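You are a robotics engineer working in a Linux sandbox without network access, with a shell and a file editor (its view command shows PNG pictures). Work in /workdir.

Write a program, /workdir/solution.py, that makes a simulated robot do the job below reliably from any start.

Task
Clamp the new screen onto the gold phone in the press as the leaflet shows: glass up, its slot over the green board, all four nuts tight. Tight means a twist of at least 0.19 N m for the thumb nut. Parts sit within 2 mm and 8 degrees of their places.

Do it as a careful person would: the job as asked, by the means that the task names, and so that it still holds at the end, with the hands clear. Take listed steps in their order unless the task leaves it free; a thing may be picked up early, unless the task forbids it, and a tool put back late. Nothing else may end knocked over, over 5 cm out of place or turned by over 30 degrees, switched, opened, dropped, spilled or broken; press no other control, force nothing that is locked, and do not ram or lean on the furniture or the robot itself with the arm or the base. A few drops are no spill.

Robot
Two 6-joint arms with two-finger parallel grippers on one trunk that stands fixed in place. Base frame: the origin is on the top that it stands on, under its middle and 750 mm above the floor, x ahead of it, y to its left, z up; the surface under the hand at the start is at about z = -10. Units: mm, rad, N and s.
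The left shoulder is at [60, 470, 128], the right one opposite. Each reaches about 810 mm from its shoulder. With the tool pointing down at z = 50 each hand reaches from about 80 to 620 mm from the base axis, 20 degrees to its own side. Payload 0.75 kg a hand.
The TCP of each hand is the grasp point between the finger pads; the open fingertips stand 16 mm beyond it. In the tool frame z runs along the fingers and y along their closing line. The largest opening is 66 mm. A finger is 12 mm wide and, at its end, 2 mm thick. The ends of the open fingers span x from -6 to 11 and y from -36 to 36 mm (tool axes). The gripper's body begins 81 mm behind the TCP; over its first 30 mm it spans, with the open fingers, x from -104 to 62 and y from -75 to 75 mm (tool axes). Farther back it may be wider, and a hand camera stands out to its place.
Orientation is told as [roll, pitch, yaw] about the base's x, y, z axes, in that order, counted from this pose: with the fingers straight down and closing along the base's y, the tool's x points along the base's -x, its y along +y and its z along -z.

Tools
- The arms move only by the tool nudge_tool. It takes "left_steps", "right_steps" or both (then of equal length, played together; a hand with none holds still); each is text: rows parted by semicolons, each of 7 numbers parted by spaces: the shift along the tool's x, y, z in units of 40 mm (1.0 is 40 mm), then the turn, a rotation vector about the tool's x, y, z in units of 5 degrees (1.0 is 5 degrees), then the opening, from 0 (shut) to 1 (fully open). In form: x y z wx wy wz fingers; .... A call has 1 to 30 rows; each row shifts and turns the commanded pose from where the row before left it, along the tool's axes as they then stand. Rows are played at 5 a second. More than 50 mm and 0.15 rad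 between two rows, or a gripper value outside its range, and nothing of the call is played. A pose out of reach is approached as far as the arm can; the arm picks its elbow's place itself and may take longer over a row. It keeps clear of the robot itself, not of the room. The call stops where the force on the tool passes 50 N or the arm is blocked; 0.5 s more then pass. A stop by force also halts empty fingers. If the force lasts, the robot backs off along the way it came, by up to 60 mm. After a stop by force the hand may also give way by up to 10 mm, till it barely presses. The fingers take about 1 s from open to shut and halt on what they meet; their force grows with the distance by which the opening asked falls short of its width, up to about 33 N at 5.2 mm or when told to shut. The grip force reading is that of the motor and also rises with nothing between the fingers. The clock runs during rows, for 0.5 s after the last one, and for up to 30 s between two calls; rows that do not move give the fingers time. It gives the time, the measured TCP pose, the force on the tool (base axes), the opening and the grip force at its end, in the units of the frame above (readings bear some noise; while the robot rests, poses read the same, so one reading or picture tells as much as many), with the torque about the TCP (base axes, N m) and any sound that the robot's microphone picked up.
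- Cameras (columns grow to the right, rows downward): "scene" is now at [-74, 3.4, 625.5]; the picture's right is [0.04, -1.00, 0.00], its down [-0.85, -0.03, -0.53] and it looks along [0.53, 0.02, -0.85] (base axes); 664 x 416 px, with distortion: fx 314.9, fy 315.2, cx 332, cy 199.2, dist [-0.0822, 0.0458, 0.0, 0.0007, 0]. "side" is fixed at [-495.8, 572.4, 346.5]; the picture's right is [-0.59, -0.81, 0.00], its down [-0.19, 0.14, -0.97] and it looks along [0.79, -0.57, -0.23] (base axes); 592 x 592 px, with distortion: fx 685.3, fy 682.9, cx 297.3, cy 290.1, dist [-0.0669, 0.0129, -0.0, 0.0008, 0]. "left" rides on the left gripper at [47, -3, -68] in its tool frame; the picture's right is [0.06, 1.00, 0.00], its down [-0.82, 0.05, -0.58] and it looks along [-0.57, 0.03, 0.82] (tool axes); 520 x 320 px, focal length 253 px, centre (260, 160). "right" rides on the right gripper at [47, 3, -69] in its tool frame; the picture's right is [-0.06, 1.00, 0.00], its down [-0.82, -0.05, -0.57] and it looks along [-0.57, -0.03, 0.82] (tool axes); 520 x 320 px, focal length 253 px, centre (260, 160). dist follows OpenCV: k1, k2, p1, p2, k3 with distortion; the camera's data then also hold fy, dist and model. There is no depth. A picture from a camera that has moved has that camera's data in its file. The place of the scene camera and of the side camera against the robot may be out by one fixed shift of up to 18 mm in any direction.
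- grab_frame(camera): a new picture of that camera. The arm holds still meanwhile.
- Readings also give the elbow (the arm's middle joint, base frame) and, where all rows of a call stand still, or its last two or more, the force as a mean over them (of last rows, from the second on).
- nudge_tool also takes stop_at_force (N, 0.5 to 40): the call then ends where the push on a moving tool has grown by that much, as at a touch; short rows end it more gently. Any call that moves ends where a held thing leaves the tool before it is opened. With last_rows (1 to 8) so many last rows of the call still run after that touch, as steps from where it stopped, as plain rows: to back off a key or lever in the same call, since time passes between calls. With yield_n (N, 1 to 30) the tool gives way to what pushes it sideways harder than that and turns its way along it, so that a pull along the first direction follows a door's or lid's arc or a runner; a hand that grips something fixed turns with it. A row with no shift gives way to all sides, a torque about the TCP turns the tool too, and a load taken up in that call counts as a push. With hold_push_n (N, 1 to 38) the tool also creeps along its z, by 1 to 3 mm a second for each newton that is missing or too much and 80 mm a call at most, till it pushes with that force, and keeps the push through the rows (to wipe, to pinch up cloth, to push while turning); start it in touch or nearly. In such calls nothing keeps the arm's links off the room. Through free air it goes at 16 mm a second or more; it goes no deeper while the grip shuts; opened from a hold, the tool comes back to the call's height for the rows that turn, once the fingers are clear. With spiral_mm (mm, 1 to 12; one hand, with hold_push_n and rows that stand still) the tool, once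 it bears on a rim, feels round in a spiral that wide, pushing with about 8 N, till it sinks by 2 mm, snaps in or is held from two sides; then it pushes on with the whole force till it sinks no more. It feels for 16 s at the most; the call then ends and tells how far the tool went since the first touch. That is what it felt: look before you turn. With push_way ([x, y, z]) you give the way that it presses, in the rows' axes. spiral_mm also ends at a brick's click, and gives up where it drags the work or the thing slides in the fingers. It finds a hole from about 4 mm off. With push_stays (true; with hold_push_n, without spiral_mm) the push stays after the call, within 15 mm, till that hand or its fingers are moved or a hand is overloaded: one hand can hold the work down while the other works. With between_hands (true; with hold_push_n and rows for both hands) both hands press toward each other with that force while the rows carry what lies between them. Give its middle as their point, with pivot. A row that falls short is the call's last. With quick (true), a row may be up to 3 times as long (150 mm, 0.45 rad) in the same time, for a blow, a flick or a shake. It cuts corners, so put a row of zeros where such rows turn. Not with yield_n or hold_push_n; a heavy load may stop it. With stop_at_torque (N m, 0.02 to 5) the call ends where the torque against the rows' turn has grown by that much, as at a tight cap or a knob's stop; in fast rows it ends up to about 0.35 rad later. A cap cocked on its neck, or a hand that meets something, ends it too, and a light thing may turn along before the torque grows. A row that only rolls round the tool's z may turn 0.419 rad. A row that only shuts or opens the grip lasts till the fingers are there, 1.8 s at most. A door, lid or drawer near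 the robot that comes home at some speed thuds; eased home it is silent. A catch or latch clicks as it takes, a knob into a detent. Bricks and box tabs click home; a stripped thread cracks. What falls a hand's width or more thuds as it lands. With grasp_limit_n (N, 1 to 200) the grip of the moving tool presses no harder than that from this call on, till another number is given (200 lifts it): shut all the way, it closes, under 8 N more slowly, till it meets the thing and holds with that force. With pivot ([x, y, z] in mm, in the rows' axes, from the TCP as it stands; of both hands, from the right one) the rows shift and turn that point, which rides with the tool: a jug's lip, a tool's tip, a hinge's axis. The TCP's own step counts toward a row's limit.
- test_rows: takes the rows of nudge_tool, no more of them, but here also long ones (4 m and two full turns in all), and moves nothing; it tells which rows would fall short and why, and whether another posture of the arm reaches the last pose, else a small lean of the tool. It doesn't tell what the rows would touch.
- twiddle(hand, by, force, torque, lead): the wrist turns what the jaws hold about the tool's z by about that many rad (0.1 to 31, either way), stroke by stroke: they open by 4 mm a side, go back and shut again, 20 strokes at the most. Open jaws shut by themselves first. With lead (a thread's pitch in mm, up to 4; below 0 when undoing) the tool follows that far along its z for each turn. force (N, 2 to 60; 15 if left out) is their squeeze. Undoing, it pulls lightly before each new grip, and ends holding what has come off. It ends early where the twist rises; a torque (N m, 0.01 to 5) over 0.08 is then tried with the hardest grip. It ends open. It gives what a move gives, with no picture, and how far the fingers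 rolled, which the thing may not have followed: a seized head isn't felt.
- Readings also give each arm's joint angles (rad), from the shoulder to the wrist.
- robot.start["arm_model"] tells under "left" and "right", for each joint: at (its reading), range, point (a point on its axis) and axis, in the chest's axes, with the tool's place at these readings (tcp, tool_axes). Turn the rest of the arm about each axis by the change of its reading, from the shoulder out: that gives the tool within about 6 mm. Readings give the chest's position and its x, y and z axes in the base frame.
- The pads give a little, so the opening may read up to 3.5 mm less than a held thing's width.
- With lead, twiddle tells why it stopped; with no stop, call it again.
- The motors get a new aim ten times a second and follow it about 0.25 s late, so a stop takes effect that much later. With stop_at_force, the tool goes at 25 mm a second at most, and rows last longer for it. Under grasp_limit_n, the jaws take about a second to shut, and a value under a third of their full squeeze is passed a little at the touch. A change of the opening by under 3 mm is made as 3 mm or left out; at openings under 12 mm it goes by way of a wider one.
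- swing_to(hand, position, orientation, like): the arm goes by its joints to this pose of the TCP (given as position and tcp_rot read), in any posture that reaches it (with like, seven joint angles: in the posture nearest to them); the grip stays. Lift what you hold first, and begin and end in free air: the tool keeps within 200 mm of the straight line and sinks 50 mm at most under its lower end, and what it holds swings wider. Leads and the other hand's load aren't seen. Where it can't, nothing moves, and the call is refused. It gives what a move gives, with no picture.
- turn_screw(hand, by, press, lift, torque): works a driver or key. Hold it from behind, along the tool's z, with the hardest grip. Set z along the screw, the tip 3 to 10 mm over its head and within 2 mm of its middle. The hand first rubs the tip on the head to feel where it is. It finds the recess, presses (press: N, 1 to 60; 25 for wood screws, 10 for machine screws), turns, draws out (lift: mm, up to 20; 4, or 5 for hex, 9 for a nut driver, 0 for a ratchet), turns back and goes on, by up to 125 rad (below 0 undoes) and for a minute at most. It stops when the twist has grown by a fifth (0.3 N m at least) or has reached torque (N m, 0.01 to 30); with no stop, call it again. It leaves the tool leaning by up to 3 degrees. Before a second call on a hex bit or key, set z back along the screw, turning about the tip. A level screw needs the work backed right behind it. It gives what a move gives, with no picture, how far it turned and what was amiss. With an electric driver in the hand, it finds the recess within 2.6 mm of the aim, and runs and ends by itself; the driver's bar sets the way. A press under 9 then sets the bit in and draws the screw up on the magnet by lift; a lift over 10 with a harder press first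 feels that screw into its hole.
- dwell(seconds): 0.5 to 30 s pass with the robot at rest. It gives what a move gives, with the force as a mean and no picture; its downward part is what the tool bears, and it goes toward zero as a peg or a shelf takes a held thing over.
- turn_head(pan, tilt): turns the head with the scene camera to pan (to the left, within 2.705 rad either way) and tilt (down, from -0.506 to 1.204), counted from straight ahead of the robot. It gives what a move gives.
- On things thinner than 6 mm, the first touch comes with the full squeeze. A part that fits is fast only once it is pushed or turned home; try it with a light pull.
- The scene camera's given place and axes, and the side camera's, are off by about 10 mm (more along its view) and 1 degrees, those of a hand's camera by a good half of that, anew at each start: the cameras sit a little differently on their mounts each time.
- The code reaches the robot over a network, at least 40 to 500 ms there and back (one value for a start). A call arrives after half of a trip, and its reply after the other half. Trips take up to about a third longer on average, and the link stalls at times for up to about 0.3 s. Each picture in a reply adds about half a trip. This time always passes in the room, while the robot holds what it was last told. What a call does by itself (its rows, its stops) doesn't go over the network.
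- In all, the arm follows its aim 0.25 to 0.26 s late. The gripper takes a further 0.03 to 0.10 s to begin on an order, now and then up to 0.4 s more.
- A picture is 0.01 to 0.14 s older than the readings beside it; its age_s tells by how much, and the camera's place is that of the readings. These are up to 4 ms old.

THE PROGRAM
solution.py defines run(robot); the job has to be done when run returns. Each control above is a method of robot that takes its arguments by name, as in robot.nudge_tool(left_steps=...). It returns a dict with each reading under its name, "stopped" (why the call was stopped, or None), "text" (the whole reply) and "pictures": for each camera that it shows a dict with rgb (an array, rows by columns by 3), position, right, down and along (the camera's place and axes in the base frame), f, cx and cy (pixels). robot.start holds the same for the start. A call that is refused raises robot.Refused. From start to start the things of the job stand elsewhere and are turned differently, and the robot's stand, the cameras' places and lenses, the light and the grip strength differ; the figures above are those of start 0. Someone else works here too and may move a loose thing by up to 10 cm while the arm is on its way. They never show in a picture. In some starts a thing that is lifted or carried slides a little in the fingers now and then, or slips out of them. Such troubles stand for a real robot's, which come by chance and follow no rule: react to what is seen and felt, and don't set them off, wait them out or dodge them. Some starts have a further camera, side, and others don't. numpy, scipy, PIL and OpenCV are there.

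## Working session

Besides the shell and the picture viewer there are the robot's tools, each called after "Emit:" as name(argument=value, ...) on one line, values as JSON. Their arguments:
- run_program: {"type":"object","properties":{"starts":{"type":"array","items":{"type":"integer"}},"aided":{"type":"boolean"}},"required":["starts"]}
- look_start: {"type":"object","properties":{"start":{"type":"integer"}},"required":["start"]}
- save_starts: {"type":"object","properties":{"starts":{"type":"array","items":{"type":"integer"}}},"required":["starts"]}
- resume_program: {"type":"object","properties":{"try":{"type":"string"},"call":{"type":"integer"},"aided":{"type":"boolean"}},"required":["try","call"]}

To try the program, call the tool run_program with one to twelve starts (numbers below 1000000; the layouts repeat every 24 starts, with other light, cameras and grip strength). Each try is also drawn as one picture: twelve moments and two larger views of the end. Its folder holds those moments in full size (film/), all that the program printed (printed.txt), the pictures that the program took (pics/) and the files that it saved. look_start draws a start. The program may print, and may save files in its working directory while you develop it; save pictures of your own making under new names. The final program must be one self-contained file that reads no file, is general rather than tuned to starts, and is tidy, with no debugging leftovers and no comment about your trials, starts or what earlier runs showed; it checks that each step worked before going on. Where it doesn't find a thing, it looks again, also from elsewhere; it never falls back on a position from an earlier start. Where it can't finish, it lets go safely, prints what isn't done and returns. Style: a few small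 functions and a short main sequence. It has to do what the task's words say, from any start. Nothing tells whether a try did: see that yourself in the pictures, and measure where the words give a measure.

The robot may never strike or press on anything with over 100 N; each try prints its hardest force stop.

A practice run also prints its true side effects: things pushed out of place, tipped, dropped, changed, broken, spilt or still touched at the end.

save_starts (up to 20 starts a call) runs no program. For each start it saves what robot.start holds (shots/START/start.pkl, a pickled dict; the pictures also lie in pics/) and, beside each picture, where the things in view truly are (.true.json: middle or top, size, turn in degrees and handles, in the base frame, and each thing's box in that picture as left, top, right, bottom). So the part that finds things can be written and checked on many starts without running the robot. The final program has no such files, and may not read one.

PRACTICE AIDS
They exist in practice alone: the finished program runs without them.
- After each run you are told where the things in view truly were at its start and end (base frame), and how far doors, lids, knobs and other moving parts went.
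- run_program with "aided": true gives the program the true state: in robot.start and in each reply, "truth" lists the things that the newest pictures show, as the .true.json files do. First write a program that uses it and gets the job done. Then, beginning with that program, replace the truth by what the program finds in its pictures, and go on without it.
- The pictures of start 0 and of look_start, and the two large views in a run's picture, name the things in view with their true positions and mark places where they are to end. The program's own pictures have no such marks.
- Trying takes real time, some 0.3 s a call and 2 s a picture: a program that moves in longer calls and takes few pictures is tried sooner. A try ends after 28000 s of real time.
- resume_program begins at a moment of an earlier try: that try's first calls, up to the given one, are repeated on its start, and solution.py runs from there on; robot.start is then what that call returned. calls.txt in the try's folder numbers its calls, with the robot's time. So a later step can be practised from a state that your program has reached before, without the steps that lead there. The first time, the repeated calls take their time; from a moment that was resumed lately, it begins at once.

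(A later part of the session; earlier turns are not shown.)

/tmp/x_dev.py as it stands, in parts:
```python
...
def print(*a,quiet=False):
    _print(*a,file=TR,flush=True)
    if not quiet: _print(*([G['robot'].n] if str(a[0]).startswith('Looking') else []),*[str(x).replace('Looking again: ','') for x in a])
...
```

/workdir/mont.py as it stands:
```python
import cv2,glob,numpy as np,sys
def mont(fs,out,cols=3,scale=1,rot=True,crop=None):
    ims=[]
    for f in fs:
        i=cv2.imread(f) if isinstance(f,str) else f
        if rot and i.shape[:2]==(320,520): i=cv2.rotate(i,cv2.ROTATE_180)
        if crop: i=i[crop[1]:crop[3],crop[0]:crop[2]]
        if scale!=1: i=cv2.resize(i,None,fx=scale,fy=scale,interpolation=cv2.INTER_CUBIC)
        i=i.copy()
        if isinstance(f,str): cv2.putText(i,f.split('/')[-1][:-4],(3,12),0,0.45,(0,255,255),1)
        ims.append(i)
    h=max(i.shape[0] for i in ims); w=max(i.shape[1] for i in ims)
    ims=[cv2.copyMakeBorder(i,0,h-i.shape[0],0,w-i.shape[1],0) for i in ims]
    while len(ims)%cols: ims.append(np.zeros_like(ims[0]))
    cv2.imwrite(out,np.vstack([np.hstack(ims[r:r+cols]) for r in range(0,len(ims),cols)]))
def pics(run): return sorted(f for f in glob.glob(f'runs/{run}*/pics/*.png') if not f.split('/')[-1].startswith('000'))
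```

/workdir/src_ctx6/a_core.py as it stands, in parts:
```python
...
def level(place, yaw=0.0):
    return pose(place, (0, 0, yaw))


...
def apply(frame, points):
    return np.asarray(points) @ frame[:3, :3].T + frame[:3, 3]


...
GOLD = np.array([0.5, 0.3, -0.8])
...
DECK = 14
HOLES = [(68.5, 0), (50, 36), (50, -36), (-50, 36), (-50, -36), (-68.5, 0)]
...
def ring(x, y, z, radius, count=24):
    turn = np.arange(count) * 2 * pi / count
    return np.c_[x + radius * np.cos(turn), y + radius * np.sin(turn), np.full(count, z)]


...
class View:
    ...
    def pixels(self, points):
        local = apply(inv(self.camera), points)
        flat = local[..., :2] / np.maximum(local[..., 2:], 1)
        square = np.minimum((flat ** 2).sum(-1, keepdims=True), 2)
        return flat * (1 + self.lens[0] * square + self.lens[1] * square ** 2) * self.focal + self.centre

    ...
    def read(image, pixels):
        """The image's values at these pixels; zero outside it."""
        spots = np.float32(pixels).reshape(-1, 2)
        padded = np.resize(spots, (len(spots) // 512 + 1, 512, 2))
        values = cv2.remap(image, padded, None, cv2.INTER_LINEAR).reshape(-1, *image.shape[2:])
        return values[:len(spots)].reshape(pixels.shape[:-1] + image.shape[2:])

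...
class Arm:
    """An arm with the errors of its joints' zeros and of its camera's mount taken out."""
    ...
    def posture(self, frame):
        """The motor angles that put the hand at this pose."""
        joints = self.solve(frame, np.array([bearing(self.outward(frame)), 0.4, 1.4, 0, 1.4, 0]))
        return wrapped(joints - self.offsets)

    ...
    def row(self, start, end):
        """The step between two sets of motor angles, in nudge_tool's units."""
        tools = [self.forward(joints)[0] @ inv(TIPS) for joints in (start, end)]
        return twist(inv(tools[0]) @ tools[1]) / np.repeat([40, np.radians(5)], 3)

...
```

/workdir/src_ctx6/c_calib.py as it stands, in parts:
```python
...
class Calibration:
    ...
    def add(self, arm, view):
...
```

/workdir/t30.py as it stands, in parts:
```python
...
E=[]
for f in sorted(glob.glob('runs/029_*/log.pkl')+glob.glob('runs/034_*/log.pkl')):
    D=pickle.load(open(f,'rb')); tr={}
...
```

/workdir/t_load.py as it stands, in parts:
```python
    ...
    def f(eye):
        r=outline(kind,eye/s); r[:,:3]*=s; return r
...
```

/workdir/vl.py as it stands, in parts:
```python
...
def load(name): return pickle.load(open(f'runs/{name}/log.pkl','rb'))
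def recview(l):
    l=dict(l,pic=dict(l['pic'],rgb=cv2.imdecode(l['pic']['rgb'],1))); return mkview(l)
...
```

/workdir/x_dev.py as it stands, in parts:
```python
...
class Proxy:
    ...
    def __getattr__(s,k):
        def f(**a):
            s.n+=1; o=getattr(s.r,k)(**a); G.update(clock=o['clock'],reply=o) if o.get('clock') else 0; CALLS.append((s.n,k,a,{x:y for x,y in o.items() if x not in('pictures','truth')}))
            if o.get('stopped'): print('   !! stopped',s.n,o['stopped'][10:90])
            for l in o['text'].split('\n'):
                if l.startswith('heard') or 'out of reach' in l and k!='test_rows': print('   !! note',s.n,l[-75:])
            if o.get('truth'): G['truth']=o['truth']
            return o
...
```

View /workdir/start0/pics/000_scene.png

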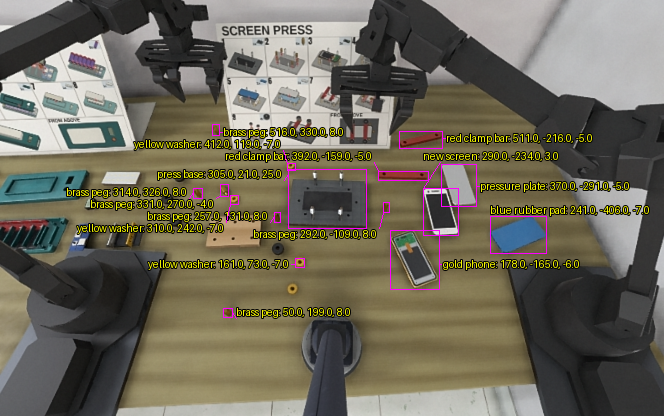

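```bash
cd /workdir && cat x_rel.py | head -60; cat vl.py; ./tt 029_start7 305 320; echo; ./tt 029_start9 296 308
```

```text
def pegs_true(robot,b):
    robot.grab_frame(camera='scene'); T=G['truth']; P=[t for t in T if 'press base' in t['name']][0]
    F=level(P['centre'],np.radians(P['yaw'])); n=0
    for t in T:
        if 'peg' in t['name'] and t['tilt']<15:
            p=apply(inv(F),t['centre'])[:2]; n+=min(norm(p-np.array(h)*b.scale) for h in HOLES)<4
    return n,sum('peg' in t['name'] for t in T)
def run(robot):
    G['robot']=robot=Proxy(robot); G['bench']=b=Bench(robot); rng=np.random.default_rng(int(abs(robot.start['right_position'][0])*10)); R=[]
    SWEEP['left']=SWEEP['left'][4:]; SWEEP['right']=[SWEEP['right'][i] for i in (0,3,4,7,8,9)]
    b.survey(); t0=time.time()
    try:
      while time.time()-t0<1200:
        b.seen=[t for t in b.seen if t.kind!='toppled peg' and t.quality>.8]
        if not b.loose('peg'): break
        try: install(b)
        except Trouble as e: print('inst',e); let_go(b); continue
        arm=b.active; seat=b.fitted[-1][1]; rel=inv(b.press.frame)@G['relhand']@G['relgrip']; grip=G['relgrip']
        n0=pegs_true(robot,b); thing=Thing('peg',b.scale,b.press.frame@seat)
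        target=lambda:b.press.frame@seat@inv(grip)
        arm.opening=opening_for(thing); arm.move(raised(target(),25)); aim(arm,target(),(0,0,0),1.5)
        while time.time()-t0<1200:
            tr=int(rng.integers(5))
            arm.push(raised(target(),-1)); aim(arm,target(),(0,0,0),1.2)
            arm.grip(0,grasp_limit_n=6 if tr==2 else 200); g=inv(arm.hand)@b.press.frame@seat; g[1,3]=0; g[:3,:3]=grip[:3,:3]
            T=lambda:b.press.frame@seat@inv(g)
            arm.move(raised(arm.hand,14)); v=arm.look(); b.see_press(v.without([apply(arm.hand@g,thing.body)]))
            off=np.r_[rng.normal(0,.5,2),0]; aim(arm,pose(off)@T(),g[:3,3],1.)
            depth=9*b.scale; ok=lower(arm,T()[2,3]+depth-1.2)
            if ok: ok=lower(arm,T()[2,3]+(5 if tr==3 else 2))
            if ok and tr==4: lower(arm,T()[2,3]-1.5)
            e=(inv(b.press.frame@level(seat[:3,3]))@arm.hand@g)[:3,3]; F=arm.support
            k=0
            while not ok and k<5:
                k+=1; arm.move(raised(T(),14)); aim(arm,T(),g[:3,3],.7); ok=lower(arm,T()[2,3]+depth-1.2) and lower(arm,T()[2,3]+(5 if tr==3 else 2))
                e=(inv(b.press.frame@level(seat[:3,3]))@arm.hand@g)[:3,3]
            arm.ease()
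            if tr==1: arm.grip(0,grasp_limit_n=3)
            arm.grip(opening_for(thing)); n1=pegs_true(robot,b)
            R.append((tr,k,*e,F,n0[0]-n1[0],n0[1]-n1[1],robot.n)); print(R[-1],quiet=True)
            if n1[0]<n0[0] and n1[1]==n0[1] or not b.seated(arm.look(),'peg',seat): 
                if not b.seated(arm.look(),'peg',seat): R[-1]=R[-1][:6]+(9,)+R[-1][7:]; break
            n0=n1
        arm.move(raised(arm.hand,70))
    except Exception: print(traceback.format_exc()[-500:])
    R=np.array(R); np.save('R.npy',R)
    print([(tr,int((R[:,0]==tr).sum()),int(((R[:,0]==tr)&(R[:,6]>0)).sum())) for tr in range(5)])
    pickle.dump(dict(log=LOG,calls=CALLS,scale=b.scale),open('log.pkl','wb'))
wrap(globals(),'release',None,lambda b:G.update(relhand=b.load.arm.hand,relgrip=b.load.grip))
# python vl.py RUN_START n0 n1 [cols] [k]: views of a log with their fits
from t_load import *
import sys
def load(name): return pickle.load(open(f'runs/{name}/log.pkl','rb'))
def recview(l):
    l=dict(l,pic=dict(l['pic'],rgb=cv2.imdecode(l['pic']['rgb'],1))); return mkview(l)
def show(l,scale,k=1):
    v=recview(l); o=draw(v,[(scaled(kind,scale),F,(0,255,0) if q else (0,0,255)) for kind,F,q in l['fits']],k)
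    o=cv2.rotate(o,cv2.ROTATE_180); cv2.putText(o,'%d %s %s'%(l['n'],l['by'],' '.join('%s%.2f'%(f[0][:3],f[2] or 0) for f in l['fits'])),(3,14),0,.5,(0,255,255),1); return o
if __name__=='__main__':
    D=load(sys.argv[1]); a=sys.argv[2:]
    sel=[int(x) for x in a[0].split(',')] if ',' in a[0] or '-' not in a[0] else range(int(a[0].split('-')[0]),int(a[0].split('-')[1])+1)
    k=float(a[2]) if len(a)>2 else 1
    mont([show(l,D['scale'],k) for l in D['log'] if l['n'] in sel],'v/a.png',int(a[1]) if len(a)>1 else 3,rot=False)
 305 load 0.77 0.77 0.73 [-1.9 -0.3 -1.4] pitch 8.8
 306 move z102.0 [-2.5 -0.1 -4. -0.1 1.3 -0.5] F [-5.4 -7.5 -2.6]
 307 load 0.73 0.73 0.70 [-1.8 -0.3 -1.4] pitch 8.7
 307 refit press 0.00 [ 0. 0. 0. 0. 0. -0.] z-0.8
 308 move z77.0 [ 1. 1.1 1.2 0.3 -0.1 -0.1] F [-0.4 1.9 2.9]
 309 move z47.4 [-0.6 -1.2 -0.2 -0.1 0.2 -0. ] F [0.3 0.2 1.8]
 310 load 0.73 0.74 0.73 [-1.8 -0.3 -1.4] pitch 8.7
 310 refit press 0.85 [ 0.1 -0.1 0.4 -0.1 0. 0.2] z-0.4
 311 lower z40.1 [ 0.4 0.6 -0.1 -0.1 0. -0.1] F [0.1 1.1 2.9]
 312 lower z28.7 [ 1. 1.3 2.8 0.3 -0.1 -0. ] F [0.6 0.8 5.6]
 313 lower z26.7 [ 2.2 -0.7 -1. -0.1 -0.1 -0.1] F [-0.7 -2.9 1. ]
 314 lower z17.3 [ 1.8 2.9 5.1 0.5 -0.4 0.2] F [-0.1 -0.2 7.3]
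 315 lower z15.3 [ 2.2 4.4 6.5 0.9 -0.5 0.2] F [-0.3 0.5 10.2]
 316 move z33.8 [-0.2 -0.8 -1.3 -0.3 -0.1 0.3] F [-0.6 0.4 -7.2]
 317 move z47.8 [ 1.6 -0.5 -0.4 0.2 -0. -0.1] F [ 0.9 0.7 -6.3]
 318 load 0.03 0.62 0.78 [-2. -0.2 5.1] pitch 11.5
 slid? 318 phone [-0.2 0.1 6.4] 0.78
 318 refit press 0.00 [ 0. 0. 0. -0. 0. 0.] z-0.4
 TROUBLE 318 fit_in
Looking again: the press is not where it was.
 319 move z100.0 [ 2.5 -0.1 1.1 0.1 -0.4 -0.3] F [ 3. 7.6 -0.3]
 320 move z10.4 [-2.6 1.7 2.4 0.3 0.1 0.2] F [0. 0.3 1.9]

 296 load 0.78 0.76 0.76 [-2.8 -0. 0.2] pitch -0.1
 296 refit press 0.57 [ 0. -0.1 0.2 0. -0. 0. ] z0.1
 297 move z77.0 [-0.2 2.1 1.4 0.3 -0.1 0.1] F [-0.4 0.8 2.3]
 298 move z48.0 [ 0. 0.1 -1. -0.4 0.3 0.1] F [-1.1 1.9 2.2]
 299 load 0.77 0.77 0.77 [-2.8 -0.1 0.2] pitch -0.1
 299 refit press 0.88 [-0.1 -0.3 -0. 0. 0.1 -0. ] z0.1
 301 trim [0.4 1. ] -> [-0.1 0. ]
 302 lower z40.5 [ 0.7 -0.6 1.7 0. -0.1 0. ] F [0.1 1.7 1.6]
 303 lower z28.6 [ 0.5 0.6 2.2 0. -0. 0.1] F [-0.4 0.4 3.2]
 304 lower z16.8 [ 1. -0.7 2.8 -0.1 -0. -0.2] F [-0.3 1.1 3.7]
 305 lower z14.8 [ 1.4 -0.6 3.2 -0.2 -0.2 -0.1] F [-0.1 1. 5.5]
 307 grip 66.0 0.0
 308 move z82.0 [-0.3 -0.8 1.2 0.3 -0.3 0.1] F [ 0.4 0.2 -5.6]
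```

```bash
cd /workdir && cat > t33.py <<'E'
from vl import *
import glob,re
seen=set()
for d in sorted(glob.glob('runs/029_*')):
    L=load(d[5:]); out=[]
    for n,k,a,o in L['calls']:
        if 'heard' in o: out.append((n,o['heard']))
        for x in o:
            if 'out of reach' in x:
                t=re.sub(r'[\d.]+','#',str(o[x]))
                if t not in seen: seen.add(t); print(d,n,o[x])
    print(d,out)
E
python t33.py; grep -h -A1 " pick z" runs/029_*/trace.txt | awk '/pick z/{l=$0; getline; print $3,$4,l}' | sed 's/[][]/ /g' | awk '{k=$1; if(k=="toppled"){next}; n[k]++; z=$8; s[k]+=z; if(z>m[k])m[k]=z; if($2<0.5)f[k]++; if (z>2.5) big[k]=big[k]" "z} END{for(k in n) print k,n[k],s[k]/n[k],m[k],f[k],big[k]}'
```

```text
runs/029_start0 []
runs/029_start1 []
runs/029_start10 346 row 9 (row 9: joint 5 at its end (1 is at the shoulder); short by 8.0 mm and 0.035 rad)
runs/029_start10 []
runs/029_start11 [(243, 'thud')]
runs/029_start12 []
runs/029_start2 348 row 7 (row 7: the arm would meet the robot's body; short by 6.0 mm and 0.0 rad)
runs/029_start2 []
runs/029_start3 1053 row 2 (row 2: the arm is stretched; short by 20.0 mm and 0.017 rad)
runs/029_start3 []
runs/029_start4 []
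runs/029_start6 []
runs/029_start7 [(314, 'thud, thud')]
runs/029_start8 []
runs/029_start9 [(304, 'thud')]
screen 7 1.14286 1.5 1 
nut 16 1.34375 12.1 1  12.1
washer 16 0.975 3.1   3.1
pad 17 22.6412 55.2   47.5 53.7 52.8 52.8 53.5 55.2 51.7
plate 3 1.36667 1.6  
phone 9 1.85556 3.6   3.6 3.4
peg 73 0.626027 7.9   4.5 3.7 3.8 3. 7.9 4.3
bar 11 0.572727 2.1  
```

```bash
cd /workdir && cat > x_tr.py <<'E'


def run(robot):
    import time
    arms=[Arm(robot,'right'),Arm(robot,'left')]; a=arms[0]
    def T(a,F):
        t=time.time()
        r=robot.test_rows(**{a.name+'_steps':' '.join('%.5f'%v for v in (*a.row(a.joints+a.lead,a.posture(F)),1))})
        print(F[:3,3].round(),{k:v for k,v in r.items() if k!='text'},repr(r['text']),'%.1f'%(time.time()-t))
    T(a,level((300,-300,0)))
    T(a,level((200,-420,0),2.5))
    T(a,level((60,-30,0),1.5))
    T(a,level((170,-470,0),0))
    T(arms[1],level((345,-20,120),-1))
E
./mk x_tr.py
```

```text
1453 solution.py
```

Emit:
run_program(starts=[2])

```text
start 2: the program ran to its end; ended at 2 s after 5 calls; force stops 0; side effects: none; picture: runs/037_start2/film.png
truly, at the start (base frame, mm): press base middle [179.0, 31.0, 33.0], turned -174.0 degrees; brass peg middle [473.0, 37.0, 16.0], turned -177.0 degrees; brass peg middle [62.0, 61.0, 16.0], turned -87.0 degrees; brass peg middle [171.0, 261.0, 16.0], turned 62.0 degrees; brass peg middle [289.0, 133.0, 16.0], turned -94.0 degrees; brass peg middle [458.0, 306.0, 16.0], turned -29.0 degrees; brass peg middle [230.0, 308.0, 16.0], turned -116.0 degrees; gold phone middle [179.0, -127.0, 3.0], turned -179.0 degrees; new screen middle [236.0, -243.0, 11.0], turned 3.0 degrees; blue rubber pad middle [203.0, -380.0, 2.0], turned -55.0 degrees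; pressure plate middle [497.0, -313.0, 4.0], turned -105.0 degrees; red clamp bar middle [349.0, -154.0, 4.0], turned -172.0 degrees; red clamp bar middle [468.0, -119.0, 4.0], turned -176.0 degrees; yellow washer middle [72.0, 326.0, 2.0], turned -62.0 degrees; yellow washer middle [317.0, 349.0, 2.0], turned 48.0 degrees; yellow washer middle [344.0, 164.0, 2.0], turned 92.0 degrees
truly, at the end (base frame, mm): press base middle [179.0, 31.0, 33.0], turned -174.0 degrees; brass peg middle [473.0, 37.0, 16.0], turned -177.0 degrees; brass peg middle [62.0, 61.0, 16.0], turned -87.0 degrees; brass peg middle [171.0, 261.0, 16.0], turned 62.0 degrees; brass peg middle [289.0, 133.0, 16.0], turned -94.0 degrees; brass peg middle [458.0, 306.0, 16.0], turned -29.0 degrees; brass peg middle [230.0, 308.0, 16.0], turned -116.0 degrees; gold phone middle [179.0, -127.0, 3.0], turned -179.0 degrees; new screen middle [236.0, -243.0, 11.0], turned 3.0 degrees; blue rubber pad middle [203.0, -380.0, 2.0], turned -55.0 degrees; pressure plate middle [497.0, -313.0, 4.0], turned -105.0 degrees; red clamp bar middle [349.0, -154.0, 4.0], turned -172.0 degrees; red clamp bar middle [468.0, -119.0, 4.0], turned -176.0 degrees; yellow washer middle [72.0, 326.0, 2.0], turned -62.0 degrees; yellow washer middle [317.0, 349.0, 2.0], turned 48.0 degrees; yellow washer middle [344.0, 164.0, 2.0], turned 92.0 degrees
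[ 300. -300.    0.] {'stopped': None, 'every row is in reach': '', 'pictures': {}} 'every row is in reach' 0.2
[ 200. -420.    0.] {'stopped': None, 'right hand would fall short': "row 1 (row 1: the arm would meet the robot's body; short by 41.0 mm and 0.244 rad; no clear posture reaches the last pose from here; it does with the tool turned by [-0.07, 0.524, 0.017] rad about the base axes)", 'pictures': {}} "right hand would fall short: row 1 (row 1: the arm would meet the robot's body; short by 41.0 mm and 0.244 rad; no clear posture reaches the last pose from here; it does with the tool turned by [-0.07, 0.524, 0.017] rad about the base axes)" 0.2
[ 60. -30.   0.] {'stopped': None, 'right hand would fall short': "row 1 (row 1: the arm would meet the robot's body; short by 38.0 mm and 0.157 rad; no clear posture reaches the last pose from here)", 'pictures': {}} "right hand would fall short: row 1 (row 1: the arm would meet the robot's body; short by 38.0 mm and 0.157 rad; no clear posture reaches the last pose from here)" 0.3
[ 170. -470.    0.] {'stopped': None, 'right hand would fall short': "row 1 (row 1: the arm would meet the robot's body; short by 64.0 mm and 0.0 rad; no clear posture reaches the last pose from here)", 'pictures': {}} "right hand would fall short: row 1 (row 1: the arm would meet the robot's body; short by 64.0 mm and 0.0 rad; no clear posture reaches the last pose from here)" 0.2
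[345. -20. 120.] {'stopped': None, 'left hand would fall short': 'row 1 (row 1: the arm would meet the other arm; short by 79.0 mm and 0.262 rad; no clear posture reaches the last pose from here; it does with the tool turned by [-0.105, -0.506, 0.0] rad about the base axes)', 'pictures': {}} 'left hand would fall short: row 1 (row 1: the arm would meet the other arm; short by 79.0 mm and 0.262 rad; no clear posture reaches the last pose from here; it does with the tool turned by [-0.105, -0.506, 0.0] rad about the base axes)' 0.2
```

```bash
cd /workdir && for d in runs/029_*; do grep -B1 "slid?" $d/trace.txt | grep -v '^--' | paste - - | sed 's/  */ /g; s/\t//' | awk -v d=${d#*start} '{print d":"$0}' | sed 's/load//; s/slid? [0-9]*//' | cut -c1-150; done | grep -v " pad " | head -60
```

```text
0: 132  0.69 0.69 0.85 [ -0.9 0.4 -11.3] pitch -3.3  peg [-0.8 0.2 3.2] 0.85
0: 422  0.59 0.52 0.55 [ -6.5 0.3 -16.8] pitch 17.2  peg [0. 0. 0.] 0.59
0: 475  0.58 1.00 1.00 [ 19.1 -0.1 -11.6] pitch -54.2  peg [0.2 0.2 2.5] 1.00
0: 545  0.50 0.67 1.00 [ 16.7 0.5 -12.7] pitch -49.3  peg [-1.8 1.1 -1.3] 1.00
0: 668  0.69 0.90 1.00 [16.5 0.2 -6.3] pitch -57.8  peg [0.4 0.1 6. ] 1.00
0: 714  0.67 0.60 1.00 [16.9 0.5 -8.7] pitch -55.8  peg [0.3 0.3 4.8] 1.00
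0: 833  0.58 0.92 1.00 [ 18.2 0.4 -12.3] pitch -53.1  peg [0.6 0.4 2.3] 1.00
1: 466  0.64 0.79 0.82 [ 18.2 2.2 -11.7] pitch -41.0  peg [ 2.5 1.1 -4.2] 0.82
10: 191  0.64 0.64 0.92 [ 4.6 0.3 -17.6] pitch -7.9  peg [ 5.9 0.3 -2.1] 0.92
10: 271  0.55 0.62 0.91 [ 16.1 0.4 -23.6] pitch -24.8  peg [18.3 0.3 -6. ] 0.91
11: 308  0.51 0.49 0.50 [-23.1 0.2 -15.4] pitch 55.8  peg [0. 0. 0.] 0.51
11: 386  0.65 0.70 0.88 [-20.6 0.1 -18.2] pitch 57.6  peg [ 2. -0.1 -3.4] 0.88
11: 395  0.55 0.79 0.82 [-19.7 0.3 -15. ] pitch 62.5  peg [1. 0.2 3. ] 0.82
11: 452  0.41 0.44 0.49 0.39 0.50 0.45 0.31 0.30 0.31 [-19.8 0.3 -14.1] pitch 63.6  peg [0. 0. 0.] 0.50
12: 182  0.85 0.85 1.00 [ -2.3 0.8 -13.9] pitch -2.1  peg [-0.3 0.2 2.2] 1.00
12: 185  0.93 [ -2.6 1. -11.7] pitch -4.0  peg [-0.3 0.1 2.1] 0.93
12: 215  0.47 0.47 0.38 0.38 0.29 0.20 0.30 0.30 0.11 [ -4. 0.6 -19.4] pitch 7.7  peg [0. 0. 0.] 0.47
12: 220  0.53 0.50 0.10 [ -4. 0.6 -19.4] pitch 7.7  peg [0. 0. 0.] 0.53
12: 223  0.47 0.58 0.43 0.39 0.13 0.39 0.21 0.28 0.17 [ -4. 0.6 -19.4] pitch 7.7  peg [0. 0. 0.] 0.58
12: 226  0.12 0.11 0.17 0.09 0.07 0.00 0.00 0.03 0.06 [ -4. 0.6 -19.4] pitch 7.7  peg [0. 0. 0.] 0.17
12: 246  0.40 0.53 0.62 0.38 0.62 0.24 0.10 0.17 0.67 [ 14. 0. -15.2] pitch -42.1  peg [17.6 -0.4 5.4] 0.67
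3: 282  0.55 0.59 0.59 [ -7.6 0.8 -15.1] pitch 16.8  peg [0. 0. 0.] 0.59
3: 764  0.60 0.60 0.60 [-3.8 0.7 -6.2] pitch 8.4  bar [0. 0. 0.] 0.60
3: 793  0.58 0.59 0.58 [-1.2 0.7 -2.6] pitch 8.3  bar [0. 0. 0.] 0.59
6: 161  0.58 0.54 0.92 [ 3.9 0.1 -19.1] pitch -8.8  peg [ 6. 0.6 -2. ] 0.92
6: 188  0.85 0.69 1.00 [ -3. -0.9 -14.5] pitch -3.3  peg [-6. -0.6 3.9] 1.00
6: 251  0.53 0.60 0.80 [ 6.8 -0.4 -20.4] pitch -6.7  peg [11.7 -0.4 -4.5] 0.80
6: 298  0.80 0.80 1.00 [ -2.2 -0.3 -10.8] pitch -2.5  peg [-0.7 -0.1 2.5] 1.00
7: 249  0.07 0.10 0.18 0.09 0.00 0.08 0.00 0.03 0.00 [-11.1 -0. -17.8] pitch 25.7  peg [0. 0. 0.] 0.18
7: 318  0.03 0.62 0.78 [-2. -0.2 5.1] pitch 11.5  phone [-0.2 0.1 6.4] 0.78
8: 101  0.77 0.86 1.00 [ -0.1 -0.2 -13.3] pitch -3.2  peg [-0.3 -0.1 2.9] 1.00
8: 230  0.55 0.55 0.92 [ 6.1 -0.3 -18.9] pitch -9.6  peg [ 8.4 -0.4 -4.2] 0.92
9: 106  0.72 0.83 0.94 [ -2.6 0.4 -12.3] pitch 2.3  peg [ 0.4 -0.4 2.6] 0.94
9: 194  0.50 0.54 0.31 [ -2.6 -0.1 -17.1] pitch 0.1  peg [0. 0. 0.] 0.54
```

```bash
cd /workdir && cat t_load.py | head -30; cat > t34.py <<'E'
from vl import *
import glob
ims=[]
for d in sorted(glob.glob('runs/029_*')):
    L=load(d[5:]); s=L['scale']; k=0
    for l in L['log']:
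        if l['by']=='find_press' and l['fits'] and l['fits'][0][2]>.7:
            st=[x for x in L['states'] if x['n']<=l['n']][-1]['rest']['fitted']
            if len(st)<5 or len(st)>10 or k>3: continue
            k+=1
            v=recview(l); P=l['fits'][0][1]; out=[]
            for x,y in HOLES:
                pts=apply(P,np.vstack([ring(x,y,DECK+27,2,6),ring(x,y,DECK+24,4,12)])*s)
                out.append('%5.2f%s'%(np.median(v.read(v.log,v.pixels(pts))@GOLD),' ' if v.read(v.free,v.pixels(pts)).min()>.99 else '*'))
            print(d[14:],l['n'],len(st),st[-1][0],*out,' | ',*['%.2f'%f[2] for f in l['fits'][1:7]])
E
python t34.py
```

```text
import glob
exec(''.join(open(f).read() for f in sorted(glob.glob('/workdir/src/*.py'))))
import pickle,time
from mont import mont
np.set_printoptions(suppress=True,precision=2,linewidth=170)
def draw(view,items,k=2,crop=None):
    o=cv2.resize(np.uint8(np.clip((view.rgb-12)/255,0,1)**.75*255*(.6+.4*view.free[...,None]))[...,::-1],None,fx=k,fy=k,interpolation=cv2.INTER_CUBIC)
    for it in items:
        shape,T=it[:2]; col=it[2] if len(it)>2 else (0,255,0)
        for p in view.pixels(apply(T,shape(apply(inv(T),view.eye))[:,:3])):
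            if abs(p).max()<5000: cv2.circle(o,(int((p[0]+.5)*k),int((p[1]+.5)*k)),1 if k>2 else 0,col,-1)
    return o
def scaled(kind,s):
    def f(eye):
        r=outline(kind,eye/s); r[:,:3]*=s; return r
    return f
import json
def loadpic(f):
    j=json.load(open(f[:-4]+'.json')); j['rgb']=cv2.imread(f)[...,::-1]; return j
def mkview(l):
    return View(l['pic'],l['hand']@l['mount']).without(apply(l['hand'],p) for p in finger_bodies(l['width']))
def rect(v,F,w,h,k=3,grid=20):
    X,Y=np.meshgrid(np.arange(-w,w,1/k),np.arange(h,-h,-1/k))
    im=np.uint8(np.clip(v.read(v.rgb,v.pixels(apply(F,np.stack([X,Y,0*X],-1))))-12,0,255))[...,::-1].copy()
    for x in range(-(w//grid)*grid,w,grid):
        for y in range(-(h//grid)*grid,h,grid): cv2.circle(im,(int((x+w)*k),int((h-y)*k)),1+(x==0 and y==0),(255,0,0),-1)
    return im
0 396 5 peg  0.65   0.63   0.59   0.03   0.03   0.47   |  1.00 1.00 1.00 0.00 0.00 0.96
0 433 5 peg  0.61   0.61   0.55   0.46   0.02   0.46   |  1.00 1.00 1.00 0.98 0.00 0.94
0 442 5 peg  0.64   0.62   0.53   0.45   0.03   0.45   |  0.98 0.96 1.00 1.00 0.00 0.96
0 570 5 peg  0.62   0.59   0.53   0.46   0.03   0.44   |  1.00 1.00 0.98 0.96 0.00 0.94
1 293 5 peg  0.67   0.65   0.07   0.70*  0.06   0.78   |  0.96 0.94 0.00 1.00 0.00 1.00
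1 328 5 peg  0.63   0.66   0.07   0.72   0.90   0.81   |  0.96 0.98 0.00 1.00 1.00 1.00
1 336 5 peg  0.64   0.65   0.06   0.77*  0.89   0.83   |  0.98 0.96 0.00 1.00 1.00 1.00
1 380 5 peg  0.66   0.67   0.06   0.72   0.83   0.79   |  0.96 0.96 0.00 1.00 1.00 1.00
12 260 5 peg  0.56   0.60   0.58   0.80   0.01   0.82   |  0.94 0.98 0.96 0.96 0.00 0.94
12 268 5 peg  0.54   0.59   0.57   0.82   0.01   0.83   |  0.92 1.00 0.96 1.00 0.00 0.92
12 276 5 peg  0.56   0.60   0.54   0.79   0.01   0.82   |  0.90 0.98 0.96 1.00 0.00 0.90
12 284 5 peg  0.54   0.57   0.58   0.79   0.00   0.79   |  0.90 1.00 0.96 1.00 0.00 0.96
2 360 8 screen  0.65   0.73   0.58   0.70   0.60   0.70   |  0.81 0.69 0.71 1.00 0.83 0.85
2 418 8 screen  0.60   0.74   0.62   0.73   0.62   0.70   |  0.83 0.98 0.71 0.94 0.83 0.90
2 474 8 screen  0.61   0.75   0.61   0.74   0.65   0.69   |  0.81 0.96 0.75 0.94 0.83 0.90
2 538 8 screen  0.64   0.75   0.61   0.71   0.62   0.69   |  0.81 0.77 0.75 1.00 0.83 0.79
3 297 8 screen  0.58   0.65   0.53   0.68   0.59   0.62   |  0.94 0.83 0.98 1.00 0.98 1.00
3 428 8 screen  0.61   0.62   0.54   0.68   0.61   0.63*  |  0.85 0.75 0.74 0.98 0.83 0.83
3 493 8 screen  0.61   0.60   0.58   0.68   0.66   0.65   |  0.71 0.58 0.70 0.94 0.85 0.82
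3 558 8 screen  0.60   0.59   0.55   0.70   0.60   0.65   |  0.67 0.67 0.76 0.94 0.90 0.79
4 335 8 screen  0.46   0.46   0.52   0.63   0.63   0.67   |  0.65 0.84 0.78 0.79 0.92 1.00
7 262 6 peg  0.50   0.44   0.52   0.03   0.57   0.69   |  0.88 0.98 0.96 0.00 1.00 0.94
8 250 5 peg  0.47   0.03   0.40   0.05   0.56   0.62   |  0.98 0.00 0.96 0.00 1.00 1.00
8 295 5 peg  0.48   0.47   0.44   0.06   0.54   0.64   |  0.96 1.00 1.00 0.00 1.00 1.00
8 301 5 peg  0.44   0.47   0.42   0.06   0.58   0.64   |  0.98 1.00 0.98 0.00 1.00 1.00
8 331 6 peg  0.43   0.44   0.44   0.06   0.58   0.60   |  0.94 1.00 0.98 0.00 1.00 0.98
```

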